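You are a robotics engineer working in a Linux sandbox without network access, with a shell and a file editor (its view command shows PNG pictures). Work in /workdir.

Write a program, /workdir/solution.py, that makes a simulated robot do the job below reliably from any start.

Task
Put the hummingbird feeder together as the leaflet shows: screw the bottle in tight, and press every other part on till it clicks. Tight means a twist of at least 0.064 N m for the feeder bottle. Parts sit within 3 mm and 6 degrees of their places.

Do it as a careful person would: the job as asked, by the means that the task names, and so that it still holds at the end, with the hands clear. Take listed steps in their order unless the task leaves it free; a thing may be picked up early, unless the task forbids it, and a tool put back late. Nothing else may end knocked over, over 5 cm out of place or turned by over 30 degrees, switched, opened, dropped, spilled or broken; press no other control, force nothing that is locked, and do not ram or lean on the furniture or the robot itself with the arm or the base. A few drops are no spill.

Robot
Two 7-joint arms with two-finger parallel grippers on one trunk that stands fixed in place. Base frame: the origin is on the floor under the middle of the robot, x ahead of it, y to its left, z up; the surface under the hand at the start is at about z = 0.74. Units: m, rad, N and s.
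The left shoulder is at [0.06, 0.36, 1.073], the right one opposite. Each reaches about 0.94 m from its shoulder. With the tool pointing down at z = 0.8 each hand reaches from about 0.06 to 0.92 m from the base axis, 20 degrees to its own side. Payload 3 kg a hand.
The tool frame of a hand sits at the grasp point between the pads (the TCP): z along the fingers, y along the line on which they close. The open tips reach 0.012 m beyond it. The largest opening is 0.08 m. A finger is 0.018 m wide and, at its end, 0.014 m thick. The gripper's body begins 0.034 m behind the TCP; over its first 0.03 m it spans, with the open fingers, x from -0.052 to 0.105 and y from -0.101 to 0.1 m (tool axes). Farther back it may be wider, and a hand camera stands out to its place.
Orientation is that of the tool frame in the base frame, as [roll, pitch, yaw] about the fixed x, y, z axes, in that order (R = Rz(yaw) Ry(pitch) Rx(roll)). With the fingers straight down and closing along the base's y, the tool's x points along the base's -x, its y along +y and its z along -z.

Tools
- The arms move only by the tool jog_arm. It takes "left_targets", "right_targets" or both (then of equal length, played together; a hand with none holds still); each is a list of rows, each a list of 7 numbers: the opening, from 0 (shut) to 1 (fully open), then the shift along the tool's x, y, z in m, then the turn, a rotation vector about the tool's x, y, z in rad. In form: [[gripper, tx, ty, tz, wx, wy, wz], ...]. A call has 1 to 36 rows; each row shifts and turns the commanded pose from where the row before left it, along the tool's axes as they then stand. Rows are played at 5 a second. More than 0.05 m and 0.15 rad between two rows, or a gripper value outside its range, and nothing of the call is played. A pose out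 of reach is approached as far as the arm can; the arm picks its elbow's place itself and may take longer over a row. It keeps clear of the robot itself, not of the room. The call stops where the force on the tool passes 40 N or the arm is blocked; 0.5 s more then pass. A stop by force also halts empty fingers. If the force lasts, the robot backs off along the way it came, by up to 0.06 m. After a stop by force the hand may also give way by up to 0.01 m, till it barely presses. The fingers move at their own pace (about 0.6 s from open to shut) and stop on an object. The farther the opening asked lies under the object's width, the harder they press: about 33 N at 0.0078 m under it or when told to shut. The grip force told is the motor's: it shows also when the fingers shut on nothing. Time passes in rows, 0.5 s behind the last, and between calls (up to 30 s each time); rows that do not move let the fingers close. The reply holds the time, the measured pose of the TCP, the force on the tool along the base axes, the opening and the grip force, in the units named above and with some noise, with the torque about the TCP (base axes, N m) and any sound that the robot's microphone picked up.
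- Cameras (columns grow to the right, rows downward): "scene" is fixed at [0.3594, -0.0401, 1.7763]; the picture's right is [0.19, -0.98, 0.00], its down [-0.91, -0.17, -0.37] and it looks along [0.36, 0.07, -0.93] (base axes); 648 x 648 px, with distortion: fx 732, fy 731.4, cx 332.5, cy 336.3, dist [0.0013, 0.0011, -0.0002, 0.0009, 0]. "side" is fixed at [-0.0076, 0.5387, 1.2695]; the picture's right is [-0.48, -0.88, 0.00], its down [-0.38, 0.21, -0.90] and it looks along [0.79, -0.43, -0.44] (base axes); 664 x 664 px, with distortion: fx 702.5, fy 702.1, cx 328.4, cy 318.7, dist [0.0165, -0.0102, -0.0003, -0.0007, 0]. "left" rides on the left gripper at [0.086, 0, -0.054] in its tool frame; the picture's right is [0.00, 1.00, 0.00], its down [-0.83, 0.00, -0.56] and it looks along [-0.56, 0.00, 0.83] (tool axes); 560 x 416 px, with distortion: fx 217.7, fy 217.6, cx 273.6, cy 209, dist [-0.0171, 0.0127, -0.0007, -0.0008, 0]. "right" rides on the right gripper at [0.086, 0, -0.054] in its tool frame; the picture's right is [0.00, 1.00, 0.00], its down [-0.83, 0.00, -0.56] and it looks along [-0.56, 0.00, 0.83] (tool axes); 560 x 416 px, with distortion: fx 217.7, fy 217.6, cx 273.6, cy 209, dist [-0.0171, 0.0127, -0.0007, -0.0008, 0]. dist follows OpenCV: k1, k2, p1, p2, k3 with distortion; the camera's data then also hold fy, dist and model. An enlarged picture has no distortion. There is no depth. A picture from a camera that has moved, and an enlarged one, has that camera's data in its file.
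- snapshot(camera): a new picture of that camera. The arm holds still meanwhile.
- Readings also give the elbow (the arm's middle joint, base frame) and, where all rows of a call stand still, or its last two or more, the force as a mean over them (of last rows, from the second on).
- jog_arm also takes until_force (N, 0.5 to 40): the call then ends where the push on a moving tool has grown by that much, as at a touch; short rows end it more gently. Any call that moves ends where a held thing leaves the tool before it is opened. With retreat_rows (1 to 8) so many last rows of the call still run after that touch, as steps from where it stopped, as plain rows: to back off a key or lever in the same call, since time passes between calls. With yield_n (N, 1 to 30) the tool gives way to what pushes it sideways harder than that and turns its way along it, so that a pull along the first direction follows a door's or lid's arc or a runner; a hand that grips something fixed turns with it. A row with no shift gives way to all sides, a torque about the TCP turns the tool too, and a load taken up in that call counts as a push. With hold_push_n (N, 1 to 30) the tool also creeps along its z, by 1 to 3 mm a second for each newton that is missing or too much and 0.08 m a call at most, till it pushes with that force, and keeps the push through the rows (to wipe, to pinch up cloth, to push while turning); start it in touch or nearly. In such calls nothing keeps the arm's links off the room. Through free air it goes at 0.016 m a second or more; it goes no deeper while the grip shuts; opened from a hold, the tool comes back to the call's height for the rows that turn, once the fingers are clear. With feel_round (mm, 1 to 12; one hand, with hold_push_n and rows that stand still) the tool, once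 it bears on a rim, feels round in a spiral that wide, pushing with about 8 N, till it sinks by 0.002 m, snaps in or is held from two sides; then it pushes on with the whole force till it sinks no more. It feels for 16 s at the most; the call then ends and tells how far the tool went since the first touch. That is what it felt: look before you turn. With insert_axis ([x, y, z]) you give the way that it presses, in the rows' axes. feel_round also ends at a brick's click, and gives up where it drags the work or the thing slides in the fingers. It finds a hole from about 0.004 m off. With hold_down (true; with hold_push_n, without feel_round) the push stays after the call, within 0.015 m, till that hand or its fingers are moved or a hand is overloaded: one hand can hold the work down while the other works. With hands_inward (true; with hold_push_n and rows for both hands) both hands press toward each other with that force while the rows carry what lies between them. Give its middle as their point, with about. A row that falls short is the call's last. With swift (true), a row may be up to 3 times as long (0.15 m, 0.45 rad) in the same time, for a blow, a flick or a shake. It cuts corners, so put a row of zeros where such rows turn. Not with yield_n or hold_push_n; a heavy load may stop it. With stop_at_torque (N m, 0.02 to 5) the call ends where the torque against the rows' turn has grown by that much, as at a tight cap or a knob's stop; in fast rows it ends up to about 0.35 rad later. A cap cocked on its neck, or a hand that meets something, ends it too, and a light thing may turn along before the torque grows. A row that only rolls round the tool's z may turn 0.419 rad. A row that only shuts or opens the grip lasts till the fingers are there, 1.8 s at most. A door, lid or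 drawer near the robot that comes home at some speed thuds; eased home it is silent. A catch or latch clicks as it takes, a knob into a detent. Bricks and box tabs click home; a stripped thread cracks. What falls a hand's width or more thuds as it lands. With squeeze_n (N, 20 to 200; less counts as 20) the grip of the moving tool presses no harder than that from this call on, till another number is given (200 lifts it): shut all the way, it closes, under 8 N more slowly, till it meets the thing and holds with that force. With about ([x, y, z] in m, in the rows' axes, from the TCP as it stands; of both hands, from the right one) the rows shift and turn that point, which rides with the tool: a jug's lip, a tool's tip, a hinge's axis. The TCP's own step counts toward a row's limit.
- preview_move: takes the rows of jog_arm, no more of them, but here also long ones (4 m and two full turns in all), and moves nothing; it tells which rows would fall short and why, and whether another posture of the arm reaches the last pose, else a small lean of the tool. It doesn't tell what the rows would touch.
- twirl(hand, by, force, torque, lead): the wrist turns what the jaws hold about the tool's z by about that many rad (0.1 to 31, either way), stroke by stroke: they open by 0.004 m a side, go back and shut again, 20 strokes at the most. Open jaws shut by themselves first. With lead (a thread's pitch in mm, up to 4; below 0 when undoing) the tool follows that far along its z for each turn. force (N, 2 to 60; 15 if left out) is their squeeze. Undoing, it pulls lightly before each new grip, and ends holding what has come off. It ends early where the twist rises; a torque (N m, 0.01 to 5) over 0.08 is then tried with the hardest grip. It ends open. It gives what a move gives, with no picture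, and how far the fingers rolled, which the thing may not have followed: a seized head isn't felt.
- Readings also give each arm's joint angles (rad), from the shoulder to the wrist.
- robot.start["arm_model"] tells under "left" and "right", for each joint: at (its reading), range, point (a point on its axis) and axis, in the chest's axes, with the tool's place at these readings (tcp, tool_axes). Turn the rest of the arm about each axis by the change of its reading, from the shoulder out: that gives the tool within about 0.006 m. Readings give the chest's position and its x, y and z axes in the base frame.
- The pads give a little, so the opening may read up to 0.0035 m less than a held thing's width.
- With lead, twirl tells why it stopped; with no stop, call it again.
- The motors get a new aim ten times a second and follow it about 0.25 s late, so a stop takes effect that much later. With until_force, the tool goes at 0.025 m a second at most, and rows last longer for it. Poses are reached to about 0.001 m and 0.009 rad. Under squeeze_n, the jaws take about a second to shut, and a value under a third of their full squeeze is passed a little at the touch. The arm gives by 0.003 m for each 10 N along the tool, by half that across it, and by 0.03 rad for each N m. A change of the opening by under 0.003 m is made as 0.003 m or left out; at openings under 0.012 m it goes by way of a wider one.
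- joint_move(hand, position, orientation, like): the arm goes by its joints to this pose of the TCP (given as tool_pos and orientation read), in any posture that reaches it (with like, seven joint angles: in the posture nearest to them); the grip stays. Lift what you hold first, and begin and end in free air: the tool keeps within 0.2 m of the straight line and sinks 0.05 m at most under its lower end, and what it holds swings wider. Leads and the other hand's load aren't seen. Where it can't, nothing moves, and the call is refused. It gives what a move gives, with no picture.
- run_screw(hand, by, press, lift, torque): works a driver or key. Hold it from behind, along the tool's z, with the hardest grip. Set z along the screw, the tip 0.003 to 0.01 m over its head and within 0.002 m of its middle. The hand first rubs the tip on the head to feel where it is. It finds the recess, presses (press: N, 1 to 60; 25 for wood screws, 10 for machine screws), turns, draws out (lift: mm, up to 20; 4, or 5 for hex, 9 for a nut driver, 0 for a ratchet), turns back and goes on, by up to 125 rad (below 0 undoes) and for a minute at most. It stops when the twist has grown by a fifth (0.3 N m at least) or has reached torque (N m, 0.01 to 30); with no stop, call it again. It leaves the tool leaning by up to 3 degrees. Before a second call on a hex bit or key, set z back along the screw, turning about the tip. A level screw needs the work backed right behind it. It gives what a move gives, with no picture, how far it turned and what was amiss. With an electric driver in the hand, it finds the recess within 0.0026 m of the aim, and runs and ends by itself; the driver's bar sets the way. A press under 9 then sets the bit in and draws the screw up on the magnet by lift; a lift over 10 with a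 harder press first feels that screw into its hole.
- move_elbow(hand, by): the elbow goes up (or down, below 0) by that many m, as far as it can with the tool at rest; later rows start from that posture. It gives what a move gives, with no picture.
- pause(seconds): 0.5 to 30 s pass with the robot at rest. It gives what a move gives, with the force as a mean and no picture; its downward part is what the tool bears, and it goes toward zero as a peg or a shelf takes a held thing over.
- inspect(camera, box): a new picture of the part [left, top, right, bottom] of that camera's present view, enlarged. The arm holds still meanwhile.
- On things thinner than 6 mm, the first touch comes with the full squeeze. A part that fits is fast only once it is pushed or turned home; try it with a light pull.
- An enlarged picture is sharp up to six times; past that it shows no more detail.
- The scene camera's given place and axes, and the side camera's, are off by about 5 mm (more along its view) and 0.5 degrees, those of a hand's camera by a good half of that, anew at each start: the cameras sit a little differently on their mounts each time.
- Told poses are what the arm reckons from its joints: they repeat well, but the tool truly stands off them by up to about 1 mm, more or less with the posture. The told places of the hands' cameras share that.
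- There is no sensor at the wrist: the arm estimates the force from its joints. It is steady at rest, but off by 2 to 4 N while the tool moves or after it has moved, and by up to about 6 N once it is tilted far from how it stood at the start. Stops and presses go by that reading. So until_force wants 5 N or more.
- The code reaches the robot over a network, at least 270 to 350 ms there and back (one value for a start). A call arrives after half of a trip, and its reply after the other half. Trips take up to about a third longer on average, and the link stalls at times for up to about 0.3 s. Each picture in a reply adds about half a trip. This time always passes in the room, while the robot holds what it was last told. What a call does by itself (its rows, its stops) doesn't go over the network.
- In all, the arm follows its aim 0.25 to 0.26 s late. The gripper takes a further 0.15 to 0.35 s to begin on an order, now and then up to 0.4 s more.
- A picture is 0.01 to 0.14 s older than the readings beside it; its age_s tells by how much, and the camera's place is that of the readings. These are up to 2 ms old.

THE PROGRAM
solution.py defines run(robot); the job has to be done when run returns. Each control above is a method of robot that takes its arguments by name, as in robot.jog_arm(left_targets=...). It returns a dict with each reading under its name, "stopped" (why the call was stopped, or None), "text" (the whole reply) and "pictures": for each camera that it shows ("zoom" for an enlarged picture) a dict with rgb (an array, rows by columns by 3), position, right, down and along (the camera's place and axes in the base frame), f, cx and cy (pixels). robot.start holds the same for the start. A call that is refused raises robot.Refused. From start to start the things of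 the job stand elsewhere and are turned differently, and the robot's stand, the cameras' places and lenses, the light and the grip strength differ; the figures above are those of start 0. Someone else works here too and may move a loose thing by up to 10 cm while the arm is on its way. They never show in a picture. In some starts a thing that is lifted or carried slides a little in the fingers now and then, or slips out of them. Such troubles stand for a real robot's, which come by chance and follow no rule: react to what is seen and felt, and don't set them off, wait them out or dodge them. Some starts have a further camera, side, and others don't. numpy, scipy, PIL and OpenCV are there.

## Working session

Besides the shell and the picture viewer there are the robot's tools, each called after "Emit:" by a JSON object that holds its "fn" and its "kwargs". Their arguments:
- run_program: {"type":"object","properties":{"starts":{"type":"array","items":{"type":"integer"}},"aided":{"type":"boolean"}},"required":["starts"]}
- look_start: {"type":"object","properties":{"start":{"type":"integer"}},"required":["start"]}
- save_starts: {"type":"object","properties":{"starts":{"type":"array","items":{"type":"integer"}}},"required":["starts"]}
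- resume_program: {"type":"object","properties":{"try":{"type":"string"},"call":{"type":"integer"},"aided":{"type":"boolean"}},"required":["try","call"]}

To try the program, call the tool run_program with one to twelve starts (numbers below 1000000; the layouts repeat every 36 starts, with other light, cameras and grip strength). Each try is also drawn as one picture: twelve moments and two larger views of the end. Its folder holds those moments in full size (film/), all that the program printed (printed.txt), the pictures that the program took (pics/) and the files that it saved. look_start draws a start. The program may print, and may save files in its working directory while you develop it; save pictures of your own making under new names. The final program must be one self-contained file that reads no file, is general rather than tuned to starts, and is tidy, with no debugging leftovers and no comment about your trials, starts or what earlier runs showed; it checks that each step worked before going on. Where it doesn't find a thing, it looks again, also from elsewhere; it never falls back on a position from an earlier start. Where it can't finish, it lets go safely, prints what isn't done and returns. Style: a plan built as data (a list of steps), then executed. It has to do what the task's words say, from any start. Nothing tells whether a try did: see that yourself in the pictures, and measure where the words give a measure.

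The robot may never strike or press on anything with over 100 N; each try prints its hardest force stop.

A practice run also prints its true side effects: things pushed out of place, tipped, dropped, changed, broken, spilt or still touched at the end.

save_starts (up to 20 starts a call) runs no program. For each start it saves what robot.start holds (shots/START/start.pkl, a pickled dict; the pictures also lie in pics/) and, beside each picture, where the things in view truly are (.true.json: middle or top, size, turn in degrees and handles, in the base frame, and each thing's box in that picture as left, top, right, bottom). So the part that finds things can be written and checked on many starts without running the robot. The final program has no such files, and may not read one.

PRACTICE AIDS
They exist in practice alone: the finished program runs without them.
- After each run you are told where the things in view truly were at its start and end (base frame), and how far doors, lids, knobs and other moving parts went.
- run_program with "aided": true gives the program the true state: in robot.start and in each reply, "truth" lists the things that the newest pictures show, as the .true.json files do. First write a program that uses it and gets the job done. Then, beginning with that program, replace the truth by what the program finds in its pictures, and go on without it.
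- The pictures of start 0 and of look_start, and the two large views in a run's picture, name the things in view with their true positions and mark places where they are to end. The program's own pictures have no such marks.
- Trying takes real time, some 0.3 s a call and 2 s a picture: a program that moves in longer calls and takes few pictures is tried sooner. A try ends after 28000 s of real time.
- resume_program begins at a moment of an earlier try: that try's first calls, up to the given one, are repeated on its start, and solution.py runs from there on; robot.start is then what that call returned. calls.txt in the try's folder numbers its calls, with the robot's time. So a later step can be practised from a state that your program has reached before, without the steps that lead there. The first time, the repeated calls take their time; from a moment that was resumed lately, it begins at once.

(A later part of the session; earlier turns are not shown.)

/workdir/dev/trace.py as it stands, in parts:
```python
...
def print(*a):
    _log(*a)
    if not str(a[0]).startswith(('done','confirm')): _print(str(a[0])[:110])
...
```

```bash
cd /workdir && sed -n 1770,1820p solution.py && python - <<'E'
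from PIL import Image
import glob
ims=[]
for s in range(120,130):
    f=sorted(glob.glob(f'runs/040_start{s}/film/11_*'))[0]
    im=Image.open(f).convert('RGB'); ims.append(im)
print(ims[0].size)
W=380
sheet=Image.new('RGB',(5*W,2*W))
for i,im in enumerate(ims):
    sheet.paste(im.resize((W,W)),((i%5)*W,(i//5)*W))
sheet.save('/tmp/ends040.png')
E
```

```text
        self.pick(arm, bottle, lean=0.25)
        goal = self.bring_over(arm, BOTTLE_SEAT, lambda tools: np.abs(arm.spin(tools) - WOUND))
        over = arm.touch(goal)
        if 0.012 < over < np.inf:
            arm.jog(rest=6, hold_push_n=8, feel_round=5)
        if over == np.inf or arm.tool[2, 3] - goal[2, 3] > 0.012:
            raise Setback('the neck of the bottle did not go into the dish')
        arm.load = None
        self.bench.fitted.append(Thing(BOTTLE, pose(BOTTLE_SEAT.place)))
        self.turn_bottle(arm, arm.spin(arm.tool) + WOUND, 6)
        self.let_go(arm, 0.04)

    def grip_bottle(self, arm):
        """Takes a new grip on the bottle in the dish, with the wrist wound back."""
        dish = self.find(DISH)[0]
        height = TABLE + BOTTLE_SEAT.place[2] + BOTTLE.ledge + 0.017
        yaw = arm.bearing(dish.xy) + WOUND - arm.side * np.pi / 4
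        self.calibrate(arm)
        arm.opening = WIDEST
        self.travel(arm, hand_pose((*dish.xy, height + 0.05), yaw))
        self.identify(dish, arm.look())
        arm.move(hand_pose((*dish.xy, height + 0.04), yaw))
        arm.move(hand_pose((*dish.xy, height), yaw), step=0.008, until_force=10)
        arm.close_on(BOTTLE)

    def tighten_bottle(self):
        """Screws the bottle down till it drags the dish round, which it presses on the table.

        That takes a twist of some 0.02 N m for each newton of the push, well over what counts as tight.
        """
        arm = self.workers()[0]
        for _ in range(7):
            self.grip_bottle(arm)
            while arm.spin(arm.tool) - STROKE > -WOUND - 0.2:
                if self.turn_bottle(arm, STROKE, 11) > 0.3:
                    return self.let_go(arm, 0.07)
            self.let_go(arm, 0.04)
        raise Setback('the bottle did not get tight')

    def clear_hands(self):
        """Parks both hands. A load for which no place was found is lowered where it is."""
        for arm in self.arms:
            if arm.load:
                arm.touch(at_height(arm.tool, TABLE + 0.012), beyond=0)
                self.let_go(arm, 0.1)
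            self.park(arm)

    # after a setback

    def traces_round(self, arm, kind, xy, z):
        """Looks round a place for a part that is not accounted for."""
(640, 400)
```

View /tmp/ends040.png

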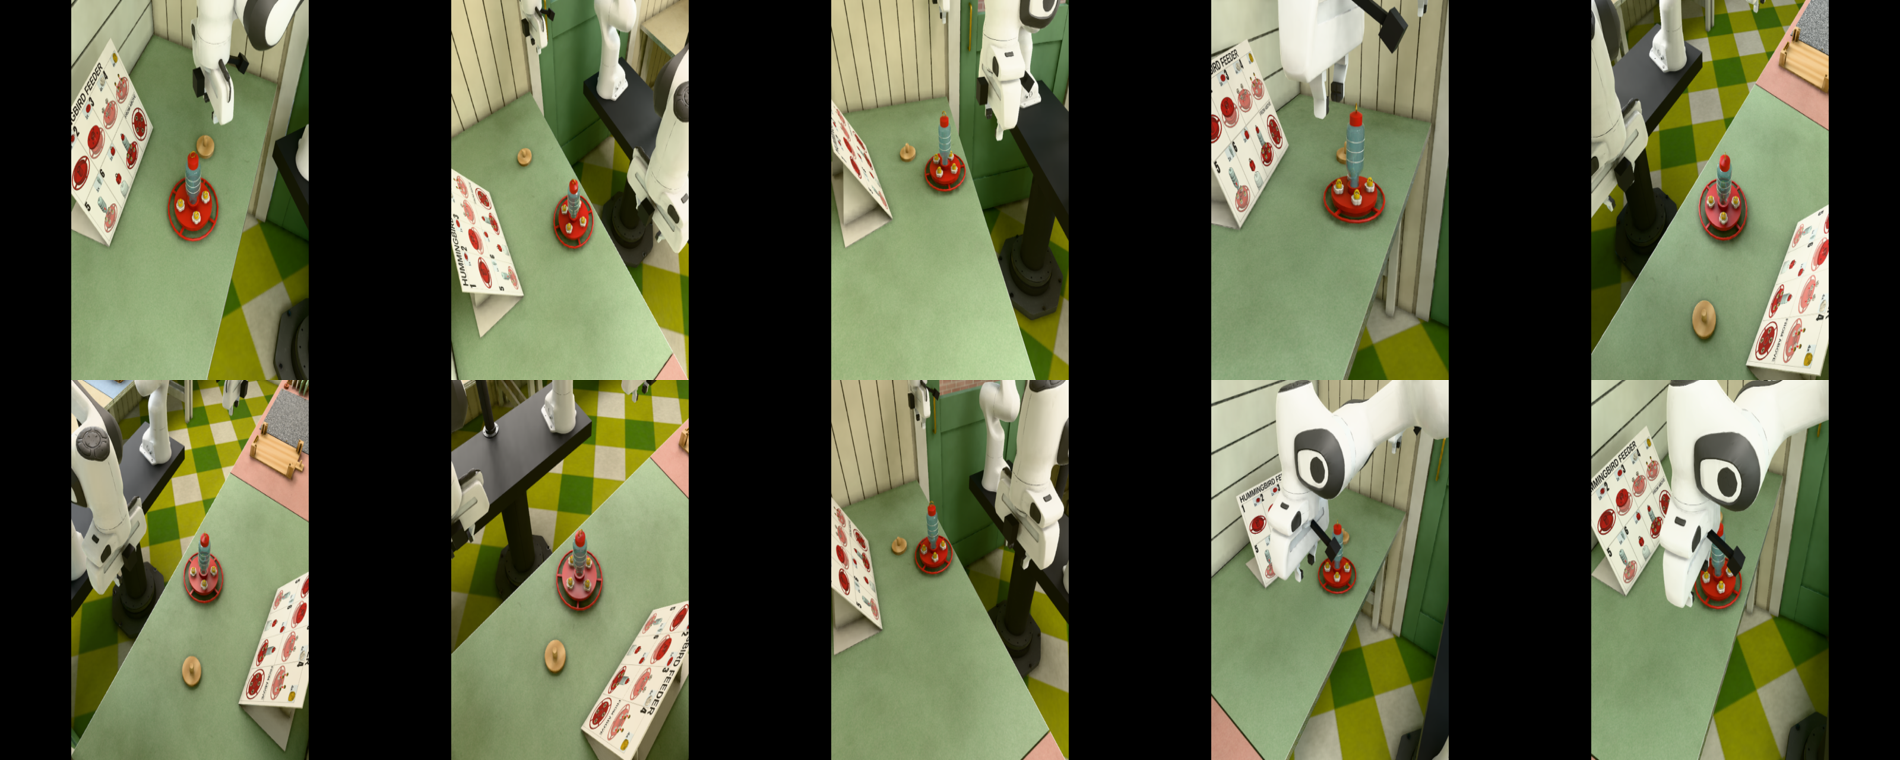

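Emit:
{"fn": "run_program", "kwargs": {"starts": [130,131,132,133,134,135,136,137,138,139,140,141]}}

```text
start 130: the program ran to its end; ended at 1337 s after 675 calls; force stops 0; side effects: none; picture: runs/041_start130/film.png
truly, at the start (base frame, m): nectar dish middle [0.776, -0.01, 0.761], turned -32.0 degrees; feeder cover middle [0.85, 0.24, 0.752], turned 179.0 degrees; feeder flower middle [0.74, 0.288, 0.749], turned -100.0 degrees; bee guard middle [0.546, -0.169, 0.748], turned 55.0 degrees; feeder flower middle [0.605, 0.141, 0.749], turned -1.0 degrees; bee guard middle [0.577, -0.085, 0.748], turned -167.0 degrees; feeder flower middle [0.692, 0.385, 0.749], turned 118.0 degrees; bee guard middle [0.65, -0.422, 0.748], turned -134.0 degrees; feeder flower middle [0.634, 0.216, 0.749], turned -124.0 degrees; bee guard middle [0.721, -0.385, 0.748], turned -121.0 degrees; feeder bottle middle [0.551, -0.128, 0.767], turned 48.0 degrees; hanger cap middle [0.659, -0.26, 0.76], turned 71.0 degrees; draining peg middle [0.772, -0.229, 0.761], turned -90.0 degrees
truly, at the end (base frame, m): nectar dish middle [0.679, -0.001, 0.761], turned -88.0 degrees; feeder cover middle [0.679, -0.001, 0.77], turned 93.0 degrees; feeder flower middle [0.729, 0.001, 0.776], turned 123.0 degrees; bee guard middle [0.629, -0.004, 0.787], turned 31.0 degrees; feeder flower middle [0.629, -0.004, 0.776], turned -90.0 degrees; bee guard middle [0.676, 0.049, 0.787], turned 93.0 degrees; feeder flower middle [0.681, -0.051, 0.776], turned 57.0 degrees; bee guard middle [0.729, 0.001, 0.787], turned -148.0 degrees; feeder flower middle [0.676, 0.049, 0.776], turned -99.0 degrees; bee guard middle [0.681, -0.051, 0.787], turned 153.0 degrees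; feeder bottle middle [0.679, -0.001, 0.843], turned -50.0 degrees; hanger cap middle [0.679, -0.001, 0.929], turned 93.0 degrees; draining peg middle [0.772, -0.229, 0.761], turned -90.0 degrees
done: find the parts
done: set the dish where both hands can work
done: press the cover on
done: press flower 1 on
done: press flower 2 on
done: press flower 3 on
done: press flower 4 on
done: press bee guard 1 on
done: press bee guard 2 on
done: press bee guard 3 on
setback (press bee guard 4 on): the bottle did not come down on the table
setback (press bee guard 4 on): the bottle did not come down on the table
setback (press bee guard 4 on): the bottle did not come down on the table
done: press bee guard 4 on
done: lay the hanger cap ready
setback (stand the bottle on the draining peg): no bottle is in sight
setback (stand the bottle on the draining peg): the bottle did not come down on the table
setback (stand the bottle on the draining peg): the bottle did not come down on the table
setback (stand the bottle on the draining peg): no bottle is in sight
setback (stand the bottle on the draining peg): the bottle did not come down on the table
setback (stand the bottle on the draining peg): the bottle did not come down on the table
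setback (stand the bottle on the draining peg): the bottle slipped out of the fingers
done: stand the bottle on the draining peg
done: set the bottle into the dish
done: screw the bottle tight
done: press the hanger cap on
done: take the hands away
the feeder is together

start 131: the program ran to its end; ended at 752 s after 380 calls; force stops 0; side effects: none; picture: runs/041_start131/film.png
truly, at the start (base frame, m): nectar dish middle [0.62, 0.078, 0.761], turned -173.0 degrees; feeder cover middle [0.855, 0.336, 0.752], turned 85.0 degrees; feeder flower middle [0.64, -0.074, 0.749], turned 140.0 degrees; bee guard middle [0.736, -0.247, 0.748], turned 9.0 degrees; feeder flower middle [0.836, 0.016, 0.749], turned 168.0 degrees; bee guard middle [0.705, -0.073, 0.748], turned 71.0 degrees; feeder flower middle [0.808, 0.456, 0.749], turned -110.0 degrees; bee guard middle [0.779, -0.112, 0.748], turned -110.0 degrees; feeder flower middle [0.542, 0.29, 0.749], turned -13.0 degrees; bee guard middle [0.662, -0.146, 0.748], turned -81.0 degrees; feeder bottle middle [0.567, -0.288, 0.768], turned -97.0 degrees; hanger cap middle [0.808, -0.293, 0.76], turned -105.0 degrees; draining peg middle [0.772, -0.179, 0.761], turned -90.0 degrees
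truly, at the end (base frame, m): nectar dish middle [0.627, 0.084, 0.761], turned 130.0 degrees; feeder cover middle [0.627, 0.084, 0.77], turned -51.0 degrees; feeder flower middle [0.659, 0.045, 0.776], turned 24.0 degrees; bee guard middle [0.589, 0.052, 0.787], turned 10.0 degrees; feeder flower middle [0.589, 0.052, 0.776], turned 164.0 degrees; bee guard middle [0.666, 0.115, 0.787], turned 11.0 degrees; feeder flower middle [0.666, 0.115, 0.776], turned 93.0 degrees; bee guard middle [0.596, 0.122, 0.787], turned -110.0 degrees; feeder flower middle [0.596, 0.122, 0.776], turned -122.0 degrees; bee guard middle [0.659, 0.045, 0.787], turned -110.0 degrees; feeder bottle middle [0.627, 0.084, 0.843], turned -111.0 degrees; hanger cap middle [0.627, 0.084, 0.929], turned -55.0 degrees; draining peg middle [0.772, -0.178, 0.761], turned -90.0 degrees
done: find the parts
done: set the dish where both hands can work
done: press the cover on
done: press flower 1 on
done: press flower 2 on
done: press flower 3 on
done: press flower 4 on
done: press bee guard 1 on
done: press bee guard 2 on
done: press bee guard 3 on
done: press bee guard 4 on
done: lay the hanger cap ready
done: stand the bottle on the draining peg
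done: set the bottle into the dish
done: screw the bottle tight
done: press the hanger cap on
done: take the hands away
the feeder is together

start 132: the program ran to its end; ended at 806 s after 434 calls; force stops 0; side effects: none; picture: runs/041_start132/film.png
truly, at the start (base frame, m): nectar dish middle [0.712, -0.161, 0.761], turned 85.0 degrees; feeder cover middle [0.67, 0.094, 0.752], turned 70.0 degrees; feeder flower middle [0.535, 0.241, 0.749], turned 138.0 degrees; bee guard middle [0.674, -0.452, 0.748], turned 53.0 degrees; feeder flower middle [0.824, -0.008, 0.749], turned -9.0 degrees; bee guard middle [0.541, -0.3, 0.748], turned -64.0 degrees; feeder flower middle [0.684, 0.266, 0.749], turned 102.0 degrees; bee guard middle [0.75, -0.539, 0.748], turned -123.0 degrees; feeder flower middle [0.619, 0.364, 0.749], turned 35.0 degrees; bee guard middle [0.577, -0.273, 0.748], turned -89.0 degrees; feeder bottle middle [0.754, -0.477, 0.768], turned -28.0 degrees; hanger cap middle [0.579, -0.402, 0.76], turned 158.0 degrees; draining peg middle [0.709, -0.37, 0.761], turned -63.0 degrees
truly, at the end (base frame, m): nectar dish middle [0.634, -0.089, 0.761], turned 32.0 degrees; feeder cover middle [0.634, -0.089, 0.77], turned 33.0 degrees; feeder flower middle [0.661, -0.131, 0.776], turned 15.0 degrees; bee guard middle [0.607, -0.046, 0.787], turned -56.0 degrees; feeder flower middle [0.592, -0.115, 0.776], turned -127.0 degrees; bee guard middle [0.676, -0.062, 0.787], turned -58.0 degrees; feeder flower middle [0.607, -0.046, 0.776], turned 159.0 degrees; bee guard middle [0.592, -0.115, 0.787], turned -179.0 degrees; feeder flower middle [0.676, -0.062, 0.776], turned 15.0 degrees; bee guard middle [0.661,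 -0.131, 0.787], turned -119.0 degrees; feeder bottle middle [0.634, -0.089, 0.843], turned -129.0 degrees; hanger cap middle [0.634, -0.089, 0.929], turned 123.0 degrees; draining peg middle [0.708, -0.37, 0.761], turned -63.0 degrees
done: find the parts
setback (set the dish where both hands can work): the dish slipped out of the fingers
done: set the dish where both hands can work
done: press the cover on
setback (press flower 1 on): the flower slipped out of the fingers
done: press flower 1 on
done: press flower 2 on
done: press flower 3 on
done: press flower 4 on
done: press bee guard 1 on
done: press bee guard 2 on
setback (press bee guard 3 on): no way to grip the bee guard
done: press bee guard 3 on
done: press bee guard 4 on
done: lay the hanger cap ready
done: stand the bottle on the draining peg
done: set the bottle into the dish
done: screw the bottle tight
done: press the hanger cap on
done: take the hands away
the feeder is together

start 133: the program ran to its end; ended at 844 s after 429 calls; force stops 0; side effects: none; picture: runs/041_start133/film.png
truly, at the start (base frame, m): nectar dish middle [0.769, 0.093, 0.761], turned -174.0 degrees; feeder cover middle [0.861, 0.404, 0.752], turned -136.0 degrees; feeder flower middle [0.586, 0.033, 0.749], turned 176.0 degrees; bee guard middle [0.56, -0.047, 0.748], turned -175.0 degrees; feeder flower middle [0.726, 0.39, 0.749], turned -1.0 degrees; bee guard middle [0.619, 0.117, 0.748], turned -19.0 degrees; feeder flower middle [0.597, 0.253, 0.749], turned -139.0 degrees; bee guard middle [0.722, -0.267, 0.748], turned -23.0 degrees; feeder flower middle [0.622, 0.362, 0.749], turned 27.0 degrees; bee guard middle [0.68, -0.272, 0.748], turned 35.0 degrees; feeder bottle middle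 [0.624, -0.06, 0.768], turned 177.0 degrees; hanger cap middle [0.649, -0.157, 0.76], turned -71.0 degrees; draining peg middle [0.772, -0.129, 0.761], turned -90.0 degrees
truly, at the end (base frame, m): nectar dish middle [0.627, 0.076, 0.761], turned 130.0 degrees; feeder cover middle [0.627, 0.076, 0.77], turned 40.0 degrees; feeder flower middle [0.595, 0.114, 0.776], turned 93.0 degrees; bee guard middle [0.589, 0.044, 0.787], turned 129.0 degrees; feeder flower middle [0.659, 0.038, 0.776], turned -119.0 degrees; bee guard middle [0.659, 0.038, 0.787], turned -97.0 degrees; feeder flower middle [0.665, 0.108, 0.776], turned 165.0 degrees; bee guard middle [0.595, 0.114, 0.787], turned 11.0 degrees; feeder flower middle [0.589, 0.044, 0.776], turned -52.0 degrees; bee guard middle [0.665, 0.108, 0.787], turned 70.0 degrees; feeder bottle middle [0.627, 0.076, 0.843], turned -99.0 degrees; hanger cap middle [0.627, 0.076, 0.929], turned -53.0 degrees
done: find the parts
done: set the dish where both hands can work
done: press the cover on
done: press flower 1 on
done: press flower 2 on
done: press flower 3 on
done: press flower 4 on
done: press bee guard 1 on
done: press bee guard 2 on
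done: press bee guard 3 on
done: press bee guard 4 on
done: lay the hanger cap ready
done: stand the bottle on the draining peg
done: set the bottle into the dish
done: screw the bottle tight
done: press the hanger cap on
done: take the hands away
the feeder is together

start 134: the program ran to its end; ended at 866 s after 446 calls; force stops 0; side effects: none; picture: runs/041_start134/film.png
truly, at the start (base frame, m): nectar dish middle [0.769, -0.054, 0.761], turned 12.0 degrees; feeder cover middle [0.726, 0.185, 0.752], turned -154.0 degrees; feeder flower middle [0.564, 0.15, 0.749], turned 130.0 degrees; bee guard middle [0.569, -0.021, 0.748], turned 166.0 degrees; feeder flower middle [0.76, 0.471, 0.749], turned 86.0 degrees; bee guard middle [0.657, -0.274, 0.748], turned -15.0 degrees; feeder flower middle [0.661, 0.36, 0.749], turned 39.0 degrees; bee guard middle [0.685, -0.207, 0.748], turned 29.0 degrees; feeder flower middle [0.732, 0.343, 0.749], turned -20.0 degrees; bee guard middle [0.658, -0.42, 0.748], turned -144.0 degrees; feeder bottle middle [0.607, -0.389, 0.768], turned -25.0 degrees; hanger cap middle [0.86, -0.282, 0.76], turned -131.0 degrees
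truly, at the end (base frame, m): nectar dish middle [0.662, -0.051, 0.761], turned -31.0 degrees; feeder cover middle [0.662, -0.051, 0.77], turned 149.0 degrees; feeder flower middle [0.619, -0.026, 0.776], turned 42.0 degrees; bee guard middle [0.705, -0.077, 0.787], turned 88.0 degrees; feeder flower middle [0.636, -0.094, 0.776], turned 38.0 degrees; bee guard middle [0.688, -0.009, 0.787], turned -32.0 degrees; feeder flower middle [0.688, -0.009, 0.776], turned -102.0 degrees; bee guard middle [0.619, -0.026, 0.787], turned -8.0 degrees; feeder flower middle [0.705, -0.077, 0.776], turned -26.0 degrees; bee guard middle [0.636, -0.094, 0.787], turned -152.0 degrees; feeder bottle middle [0.662, -0.051, 0.843], turned -177.0 degrees; hanger cap middle [0.662, -0.051, 0.929], turned 147.0 degrees; draining peg middle [0.771, -0.228, 0.761], turned -90.0 degrees
done: find the parts
done: set the dish where both hands can work
setback (press the cover on): the fingers did not close on the cover
done: press the cover on
done: press flower 1 on
done: press flower 2 on
done: press flower 3 on
done: press flower 4 on
done: press bee guard 1 on
done: press bee guard 2 on
done: press bee guard 3 on
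done: press bee guard 4 on
done: lay the hanger cap ready
setback (stand the bottle on the draining peg): the bottle slipped out of the fingers
done: stand the bottle on the draining peg
done: set the bottle into the dish
done: screw the bottle tight
done: press the hanger cap on
done: take the hands away
the feeder is together

start 135: the program ran to its end; ended at 754 s after 380 calls; force stops 0; side effects: none; picture: runs/041_start135/film.png
truly, at the start (base frame, m): nectar dish middle [0.754, 0.037, 0.761], turned 71.0 degrees; feeder cover middle [0.78, 0.3, 0.752], turned -83.0 degrees; feeder flower middle [0.525, 0.215, 0.749], turned 130.0 degrees; bee guard middle [0.709, -0.322, 0.748], turned -120.0 degrees; feeder flower middle [0.652, 0.247, 0.749], turned -80.0 degrees; bee guard middle [0.557, -0.308, 0.748], turned 159.0 degrees; feeder flower middle [0.584, 0.088, 0.749], turned 29.0 degrees; bee guard middle [0.699, -0.276, 0.748], turned -157.0 degrees; feeder flower middle [0.584, 0.167, 0.749], turned 16.0 degrees; bee guard middle [0.614, -0.347, 0.748], turned 62.0 degrees; feeder bottle middle [0.604, -0.134, 0.768], turned -48.0 degrees; hanger cap middle [0.805, -0.281, 0.76], turned -137.0 degrees
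truly, at the end (base frame, m): nectar dish middle [0.692, 0.002, 0.761], turned 49.0 degrees; feeder cover middle [0.692, 0.002, 0.77], turned -130.0 degrees; feeder flower middle [0.66, -0.036, 0.776], turned 100.0 degrees; bee guard middle [0.654, 0.035, 0.787], turned -100.0 degrees; feeder flower middle [0.654, 0.035, 0.776], turned 176.0 degrees; bee guard middle [0.731, -0.03, 0.787], turned 78.0 degrees; feeder flower middle [0.731, -0.03, 0.776], turned 29.0 degrees; bee guard middle [0.66, -0.036, 0.787], turned 143.0 degrees; feeder flower middle [0.725, 0.04, 0.776], turned -110.0 degrees; bee guard middle [0.725, 0.04, 0.787], turned 81.0 degrees; feeder bottle middle [0.692, 0.002, 0.843], turned -59.0 degrees; hanger cap middle [0.692, 0.002, 0.929], turned -38.0 degrees; draining peg middle [0.772, -0.179, 0.761], turned -90.0 degrees
done: find the parts
done: set the dish where both hands can work
done: press the cover on
done: press flower 1 on
done: press flower 2 on
done: press flower 3 on
done: press flower 4 on
done: press bee guard 1 on
done: press bee guard 2 on
done: press bee guard 3 on
done: press bee guard 4 on
done: lay the hanger cap ready
done: stand the bottle on the draining peg
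done: set the bottle into the dish
done: screw the bottle tight
done: press the hanger cap on
done: take the hands away
the feeder is together

start 136: the program ran to its end; ended at 692 s after 365 calls; force stops 0; side effects: none; picture: runs/041_start136/film.png
truly, at the start (base frame, m): nectar dish middle [0.678, -0.023, 0.761], turned 94.0 degrees; feeder cover middle [0.742, 0.216, 0.752], turned 164.0 degrees; feeder flower middle [0.575, 0.207, 0.749], turned 148.0 degrees; bee guard middle [0.532, -0.197, 0.748], turned 121.0 degrees; feeder flower middle [0.574, 0.467, 0.749], turned 63.0 degrees; bee guard middle [0.758, -0.347, 0.748], turned 117.0 degrees; feeder flower middle [0.554, 0.344, 0.749], turned -40.0 degrees; bee guard middle [0.608, -0.266, 0.748], turned -148.0 degrees; feeder flower middle [0.679, 0.444, 0.749], turned -140.0 degrees; bee guard middle [0.929, -0.289, 0.748], turned -95.0 degrees; feeder bottle middle [0.813, -0.127, 0.768], turned 69.0 degrees; hanger cap middle [0.699, -0.387, 0.76], turned 141.0 degrees; draining peg middle [0.744, -0.231, 0.761], turned -99.0 degrees
truly, at the end (base frame, m): nectar dish middle [0.655, -0.029, 0.761], turned 30.0 degrees; feeder cover middle [0.655, -0.029, 0.77], turned 30.0 degrees; feeder flower middle [0.68, -0.073, 0.776], turned 154.0 degrees; bee guard middle [0.63, 0.014, 0.787], turned 1.0 degrees; feeder flower middle [0.612, -0.054, 0.776], turned -63.0 degrees; bee guard middle [0.68, -0.073, 0.787], turned 58.0 degrees; feeder flower middle [0.699, -0.004, 0.776], turned 157.0 degrees; bee guard middle [0.699, -0.004, 0.787], turned -118.0 degrees; feeder flower middle [0.63, 0.014, 0.776], turned -132.0 degrees; bee guard middle [0.612,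 -0.054, 0.787], turned 120.0 degrees; feeder bottle middle [0.655, -0.029, 0.843], turned -10.0 degrees; hanger cap middle [0.655, -0.029, 0.929], turned 117.0 degrees; draining peg middle [0.744, -0.231, 0.761], turned -99.0 degrees
done: find the parts
done: set the dish where both hands can work
done: press the cover on
done: press flower 1 on
done: press flower 2 on
done: press flower 3 on
done: press flower 4 on
done: press bee guard 1 on
done: press bee guard 2 on
done: press bee guard 3 on
done: press bee guard 4 on
done: lay the hanger cap ready
done: stand the bottle on the draining peg
done: set the bottle into the dish
done: screw the bottle tight
done: press the hanger cap on
done: take the hands away
the feeder is together

start 137: the program ran to its end; ended at 856 s after 428 calls; force stops 0; side effects: none; picture: runs/041_start137/film.png
truly, at the start (base frame, m): nectar dish middle [0.751, 0.143, 0.761], turned -15.0 degrees; feeder cover middle [0.809, 0.375, 0.752], turned -79.0 degrees; feeder flower middle [0.556, 0.067, 0.749], turned -36.0 degrees; bee guard middle [0.589, -0.003, 0.748], turned 50.0 degrees; feeder flower middle [0.595, 0.518, 0.749], turned 47.0 degrees; bee guard middle [0.623, -0.256, 0.748], turned -139.0 degrees; feeder flower middle [0.56, 0.202, 0.749], turned 157.0 degrees; bee guard middle [0.864, -0.129, 0.748], turned -108.0 degrees; feeder flower middle [0.581, 0.406, 0.749], turned -54.0 degrees; bee guard middle [0.74, -0.257, 0.748], turned -33.0 degrees; feeder bottle middle [0.688, -0.273, 0.768], turned -75.0 degrees; hanger cap middle [0.827, -0.216, 0.76], turned -116.0 degrees; draining peg middle [0.772, -0.079, 0.761], turned -90.0 degrees
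truly, at the end (base frame, m): nectar dish middle [0.636, 0.009, 0.761], turned -15.0 degrees; feeder cover middle [0.636, 0.009, 0.77], turned -105.0 degrees; feeder flower middle [0.649, 0.057, 0.776], turned -159.0 degrees; bee guard middle [0.685, -0.004, 0.787], turned 46.0 degrees; feeder flower middle [0.623, -0.039, 0.776], turned -85.0 degrees; bee guard middle [0.649, 0.057, 0.787], turned -74.0 degrees; feeder flower middle [0.685, -0.004, 0.776], turned -162.0 degrees; bee guard middle [0.588, 0.022, 0.787], turned -137.0 degrees; feeder flower middle [0.588, 0.022, 0.776], turned -14.0 degrees; bee guard middle [0.75, -0.251, 0.748], turned -28.0 degrees; feeder bottle middle [0.696, -0.268, 0.767], turned 33.0 degrees; hanger cap middle [0.827, -0.216, 0.76], turned -116.0 degrees
done: find the parts
done: set the dish where both hands can work
done: press the cover on
done: press flower 1 on
done: press flower 2 on
done: press flower 3 on
done: press flower 4 on
done: press bee guard 1 on
done: press bee guard 2 on
done: press bee guard 3 on
setback (press bee guard 4 on): the right arm stopped in row 5 (right hand): the arm was blocked; the commanded pose is now the measured one
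setback (press bee guard 4 on): the right arm stopped in row 2 (right hand): the arm was blocked; the commanded pose is now the measured one
setback (press bee guard 4 on): the right arm stopped in row 4 (right hand): the arm was blocked; the commanded pose is now the measured one
setback (press bee guard 4 on): the bee guard is not as it was
setback (press bee guard 4 on): the bottle did not come down on the table
setback (press bee guard 4 on): the bottle did not come down on the table
setback (press bee guard 4 on): the bee guard is not as it was
setback (press bee guard 4 on): the bottle did not come down on the table
setback (press bee guard 4 on): the bottle did not come down on the table
setback (press bee guard 4 on): the bee guard is not as it was
setback (press bee guard 4 on): the bottle did not come down on the table
setback (press bee guard 4 on): the bottle did not come down on the table
setback (press bee guard 4 on): the bee guard is not as it was
setback (press bee guard 4 on): the bottle did not come down on the table
setback (press bee guard 4 on): the bottle did not come down on the table
setback (press bee guard 4 on): the bee guard is not as it was
setback (press bee guard 4 on): the bottle did not come down on the table
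setback (press bee guard 4 on): the bottle did not come down on the table
setback (press bee guard 4 on): the bee guard is not as it was
setback (press bee guard 4 on): the bottle did not come down on the table
setback (press bee guard 4 on): the bottle did not come down on the table
setback (press bee guard 4 on): the bee guard is not as it was
setback (press bee guard 4 on): the bottle did not come down on the table
setback (press bee guard 4 on): the bottle did not come down on the table
done: let go of everything
not done: press bee guard 4 on; lay the hanger cap ready; stand the bottle on the draining peg; set the bottle into the dish; screw the bottle tight; press the hanger cap on; take the hands away

start 138: the program ran to its end; ended at 836 s after 435 calls; force stops 0; side effects: none; picture: runs/041_start138/film.png
truly, at the start (base frame, m): nectar dish middle [0.701, 0.097, 0.761], turned 91.0 degrees; feeder cover middle [0.712, 0.337, 0.752], turned -167.0 degrees; feeder flower middle [0.562, 0.033, 0.749], turned 106.0 degrees; bee guard middle [0.657, -0.389, 0.748], turned 81.0 degrees; feeder flower middle [0.561, 0.496, 0.749], turned -5.0 degrees; bee guard middle [0.625, -0.192, 0.748], turned 132.0 degrees; feeder flower middle [0.562, 0.24, 0.749], turned -160.0 degrees; bee guard middle [0.604, -0.08, 0.748], turned -85.0 degrees; feeder flower middle [0.555, 0.428, 0.749], turned -32.0 degrees; bee guard middle [0.884, 0.073, 0.748], turned 14.0 degrees; feeder bottle middle [0.734, -0.035, 0.768], turned 129.0 degrees; hanger cap middle [0.663, -0.248, 0.76], turned -122.0 degrees; draining peg middle [0.814, -0.124, 0.761], turned -76.0 degrees
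truly, at the end (base frame, m): nectar dish middle [0.626, 0.057, 0.761], turned 37.0 degrees; feeder cover middle [0.626, 0.057, 0.77], turned 127.0 degrees; feeder flower middle [0.657, 0.018, 0.776], turned 24.0 degrees; bee guard middle [0.596, 0.097, 0.787], turned 69.0 degrees; feeder flower middle [0.587, 0.027, 0.776], turned -126.0 degrees; bee guard middle [0.666, 0.088, 0.787], turned -174.0 degrees; feeder flower middle [0.666, 0.088, 0.776], turned 92.0 degrees; bee guard middle [0.657, 0.018, 0.787], turned -174.0 degrees; feeder flower middle [0.596, 0.097, 0.776], turned 16.0 degrees; bee guard middle [0.587, 0.027, 0.787], turned 7.0 degrees; feeder bottle middle [0.626, 0.057, 0.843], turned 68.0 degrees; hanger cap middle [0.626, 0.057, 0.929], turned -51.0 degrees
done: find the parts
done: set the dish where both hands can work
done: press the cover on
done: press flower 1 on
done: press flower 2 on
done: press flower 3 on
done: press flower 4 on
done: press bee guard 1 on
done: press bee guard 2 on
done: press bee guard 3 on
done: press bee guard 4 on
done: lay the hanger cap ready
done: stand the bottle on the draining peg
done: set the bottle into the dish
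done: screw the bottle tight
setback (press the hanger cap on): the hanger cap slipped out of the fingers
done: press the hanger cap on
done: take the hands away
the feeder is together

start 139: the program ran to its end; ended at 1731 s after 803 calls; force stops 1, the hardest at 41 N; side effects: none; picture: runs/041_start139/film.png
truly, at the start (base frame, m): nectar dish middle [0.758, 0.025, 0.761], turned -92.0 degrees; feeder cover middle [0.72, 0.269, 0.752], turned 70.0 degrees; feeder flower middle [0.81, 0.45, 0.749], turned 29.0 degrees; bee guard middle [0.901, -0.191, 0.748], turned 152.0 degrees; feeder flower middle [0.569, 0.098, 0.749], turned -24.0 degrees; bee guard middle [0.57, -0.138, 0.748], turned -179.0 degrees; feeder flower middle [0.552, 0.198, 0.749], turned 113.0 degrees; bee guard middle [0.573, -0.027, 0.748], turned 50.0 degrees; feeder flower middle [0.589, 0.294, 0.749], turned 170.0 degrees; bee guard middle [0.605, -0.09, 0.748], turned 99.0 degrees; feeder bottle middle [0.648, -0.297, 0.768], turned -10.0 degrees; hanger cap middle [0.604, -0.219, 0.76], turned -37.0 degrees; draining peg middle [0.772, -0.179, 0.761], turned -90.0 degrees
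truly, at the end (base frame, m): nectar dish middle [0.659, -0.011, 0.761], turned -148.0 degrees; feeder cover middle [0.659, -0.011, 0.77], turned 33.0 degrees; feeder flower middle [0.617, -0.038, 0.776], turned -56.0 degrees; bee guard middle [0.617, -0.038, 0.787], turned 61.0 degrees; feeder flower middle [0.701, 0.016, 0.776], turned -127.0 degrees; bee guard middle [0.687, -0.053, 0.787], turned 63.0 degrees; feeder flower middle [0.687, -0.053, 0.776], turned 88.0 degrees; bee guard middle [0.701, 0.016, 0.787], turned 37.0 degrees; feeder flower middle [0.632, 0.031, 0.776], turned 158.0 degrees; bee guard middle [0.632, 0.031, 0.787], turned 63.0 degrees; feeder bottle middle [0.659, -0.011, 0.843], turned -119.0 degrees; hanger cap middle [0.659, -0.011, 0.929], turned -57.0 degrees; draining peg middle [0.772, -0.179, 0.761], turned -90.0 degrees
done: find the parts
setback (set the dish where both hands can work): the bee guard is not as it was
setback (set the dish where both hands can work): the bee guard slipped out of the fingers
setback (set the dish where both hands can work): the bee guard slipped out of the fingers
done: set the dish where both hands can work
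done: press the cover on
done: press flower 1 on
done: press flower 2 on
done: press flower 3 on
setback (press flower 4 on): the flower slipped out of the fingers
done: press flower 4 on
done: press bee guard 1 on
done: press bee guard 2 on
done: press bee guard 3 on
setback (press bee guard 4 on): the bee guard slipped out of the fingers
setback (press bee guard 4 on): the bee guard did not click onto its seat
setback (press bee guard 4 on): the bee guard slipped out of the fingers
done: press bee guard 4 on
done: lay the hanger cap ready
done: stand the bottle on the draining peg
done: set the bottle into the dish
done: screw the bottle tight
done: press the hanger cap on
done: take the hands away
the feeder is together

start 140: the program ran to its end; ended at 809 s after 418 calls; force stops 0; side effects: none; picture: runs/041_start140/film.png
truly, at the start (base frame, m): nectar dish middle [0.784, 0.092, 0.761], turned 10.0 degrees; feeder cover middle [0.778, 0.361, 0.752], turned 77.0 degrees; feeder flower middle [0.612, -0.014, 0.749], turned 21.0 degrees; bee guard middle [0.558, 0.007, 0.748], turned -102.0 degrees; feeder flower middle [0.589, 0.46, 0.749], turned -151.0 degrees; bee guard middle [0.595, 0.173, 0.748], turned 106.0 degrees; feeder flower middle [0.72, 0.544, 0.749], turned 41.0 degrees; bee guard middle [0.589, -0.242, 0.748], turned -15.0 degrees; feeder flower middle [0.561, 0.305, 0.749], turned 149.0 degrees; bee guard middle [0.781, -0.274, 0.748], turned 162.0 degrees; feeder bottle middle [0.604, -0.192, 0.768], turned 33.0 degrees; hanger cap middle [0.632, -0.329, 0.76], turned -151.0 degrees; draining peg middle [0.772, -0.129, 0.761], turned -90.0 degrees
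truly, at the end (base frame, m): nectar dish middle [0.639, 0.01, 0.761], turned -55.0 degrees; feeder cover middle [0.639, 0.01, 0.77], turned 35.0 degrees; feeder flower middle [0.668, -0.031, 0.776], turned 17.0 degrees; bee guard middle [0.68, 0.038, 0.787], turned -175.0 degrees; feeder flower middle [0.611, 0.05, 0.776], turned -132.0 degrees; bee guard middle [0.668, -0.031, 0.787], turned 5.0 degrees; feeder flower middle [0.599, -0.019, 0.776], turned -122.0 degrees; bee guard middle [0.599, -0.019, 0.787], turned 5.0 degrees; feeder flower middle [0.68, 0.038, 0.776], turned -5.0 degrees; bee guard middle [0.611, 0.05, 0.787], turned 106.0 degrees; feeder bottle middle [0.639, 0.01, 0.843], turned -126.0 degrees; hanger cap middle [0.639, 0.01, 0.929], turned -56.0 degrees
done: find the parts
done: set the dish where both hands can work
done: press the cover on
done: press flower 1 on
done: press flower 2 on
done: press flower 3 on
done: press flower 4 on
done: press bee guard 1 on
done: press bee guard 2 on
done: press bee guard 3 on
done: press bee guard 4 on
done: lay the hanger cap ready
done: stand the bottle on the draining peg
done: set the bottle into the dish
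done: screw the bottle tight
done: press the hanger cap on
done: take the hands away
the feeder is together

start 141: the program ran to its end; ended at 705 s after 373 calls; force stops 0; side effects: none; picture: runs/041_start141/film.png
truly, at the start (base frame, m): nectar dish middle [0.728, 0.096, 0.761], turned 85.0 degrees; feeder cover middle [0.791, 0.345, 0.752], turned 162.0 degrees; feeder flower middle [0.6, 0.252, 0.749], turned 130.0 degrees; bee guard middle [0.627, -0.219, 0.748], turned 163.0 degrees; feeder flower middle [0.573, 0.391, 0.749], turned 75.0 degrees; bee guard middle [0.89, -0.283, 0.748], turned 84.0 degrees; feeder flower middle [0.565, 0.153, 0.749], turned -116.0 degrees; bee guard middle [0.802, -0.244, 0.748], turned 159.0 degrees; feeder flower middle [0.654, 0.378, 0.749], turned 10.0 degrees; bee guard middle [0.592, -0.173, 0.748], turned -28.0 degrees; feeder bottle middle [0.695, -0.291, 0.768], turned -110.0 degrees; hanger cap middle [0.652, -0.1, 0.76], turned 128.0 degrees; draining peg middle [0.772, -0.129, 0.761], turned -90.0 degrees
truly, at the end (base frame, m): nectar dish middle [0.637, 0.03, 0.761], turned 35.0 degrees; feeder cover middle [0.637, 0.03, 0.77], turned 125.0 degrees; feeder flower middle [0.665, -0.011, 0.776], turned 90.0 degrees; bee guard middle [0.665, -0.011, 0.787], turned 124.0 degrees; feeder flower middle [0.608, 0.071, 0.776], turned 90.0 degrees; bee guard middle [0.596, 0.001, 0.787], turned 6.0 degrees; feeder flower middle [0.678, 0.058, 0.776], turned 161.0 degrees; bee guard middle [0.608, 0.071, 0.787], turned 124.0 degrees; feeder flower middle [0.596, 0.001, 0.776], turned -127.0 degrees; bee guard middle [0.678, 0.058, 0.787], turned 3.0 degrees; feeder bottle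 middle [0.637, 0.03, 0.843], turned -115.0 degrees; hanger cap middle [0.637, 0.03, 0.929], turned 123.0 degrees
done: find the parts
done: set the dish where both hands can work
done: press the cover on
done: press flower 1 on
done: press flower 2 on
done: press flower 3 on
done: press flower 4 on
done: press bee guard 1 on
done: press bee guard 2 on
done: press bee guard 3 on
done: press bee guard 4 on
done: lay the hanger cap ready
done: stand the bottle on the draining peg
done: set the bottle into the dish
done: screw the bottle tight
done: press the hanger cap on
done: take the hands away
the feeder is together
```

```bash
cd /workdir && cmp solution.py dev/final_v3.py && echo same && grep -n "did not come down" -B32 -A14 solution.py | sed -n 1,140p
```

```text
same
1413-
1414-    def holds(self, arm, frames):
1415-        """The tool poses that bring the load into these poses, and the risk of each."""
1416-        tools = frames @ np.linalg.inv(arm.load.pose)
1417-        return tools, self.bench.risk(arm, tools, opening_for(arm.load))
1418-
1419-    def free_poses(self, kind, resting, merit):
1420-        """A part's resting pose, turned and moved to clear table, with the costs; merit rates for what is to come."""
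1421-        spots = GRID[::8, ::8][self.bench.margin[::8, ::8] > kind.radius + 0.02]
1422-        turned = [pose(turn=yaw * UP) @ resting for yaw in np.arange(12) * np.pi / 6]
1423-        frames = np.tile(turned, (len(spots), 1, 1))
1424-        frames[:, :2, 3] += np.repeat(spots, len(turned), 0)
1425-        corners = np.vstack(kind.outline)
1426-        footprint = cells(carried(frames, np.vstack([corners[::len(corners) // 30] * (k, k, 1) for k in (0, 0.5, 1)])))
1427-        room = np.minimum(self.bench.room(), self.bench.margin + 0.01)[footprint].min(1)
1428-        frames, room = frames[room > 0.02], room[room > 0.02]
1429-        middles = frames[:, :2, 3] + frames[:, :2, 2] * kind.height / 2
1430-        costs = merit(frames) + sum(1.5 * (length(middles - xy) < 0.05) for xy in self.bench.bad_places)
1431-        cramped = 20 * np.maximum(0.07 - room, 0) + 30 * np.maximum(0.125 - self.bench.leeway[cells(middles)], 0)
1432-        return frames, costs + cramped
1433-
1434-    def put_down(self, arm, frames, costs):
1435-        """Sets the load down in the best of these poses."""
1436-        kind = arm.load.kind
1437-        costs = costs + 3 * length(frames[:, :2, 3] - arm.tool[:2, 3])
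1438-        best = np.argsort(costs + arm.strain(frames @ np.linalg.inv(arm.load.pose)))[:300]
1439-        tools, risk = self.holds(arm, frames[best])
1440-        choice = self.easiest(arm, tools, costs[best] + risk, 12)
1441-        if choice is None:
1442-            raise Setback(f'no place to put the {kind.name}')
1443-        self.travel(arm, shifted(tools[choice], 0.025 * UP))
1444-        if arm.touch(tools[choice], beyond=0.012) > 0.012:
1445:            raise Setback(f'the {kind.name} did not come down on the table')
1446-        self.bench.things.append(replace(arm.load, pose=frames[best][choice], doubt=0.004))
1447-        self.let_go(arm)
1448-
1449-    def let_go(self, arm, rise=0.05):
1450-        arm.load = None
1451-        if arm.opening == 0:
1452-            arm.set_fingers(arm.gap + 0.012)
1453-        arm.move(shifted(arm.tool, rise * UP), step=0.015)
1454-
1455-    def handy(self, frames):
1456-        """Rates poses by how easily an arm that works on the dish takes a part from there."""
1457-        arms = self.near(self.bench.site, EASY_REACH + 0.03) or self.arms
1458-        reach = np.min([np.abs(length(frames[:, :2, 3] - arm.shoulder[:2]) - 0.58) for arm in arms], 0)
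1459-        return 30 * np.maximum(reach - 0.12, 0) + 8 * np.maximum(0.2 - length(frames[:, :2, 3] - self.bench.site), 0)
```

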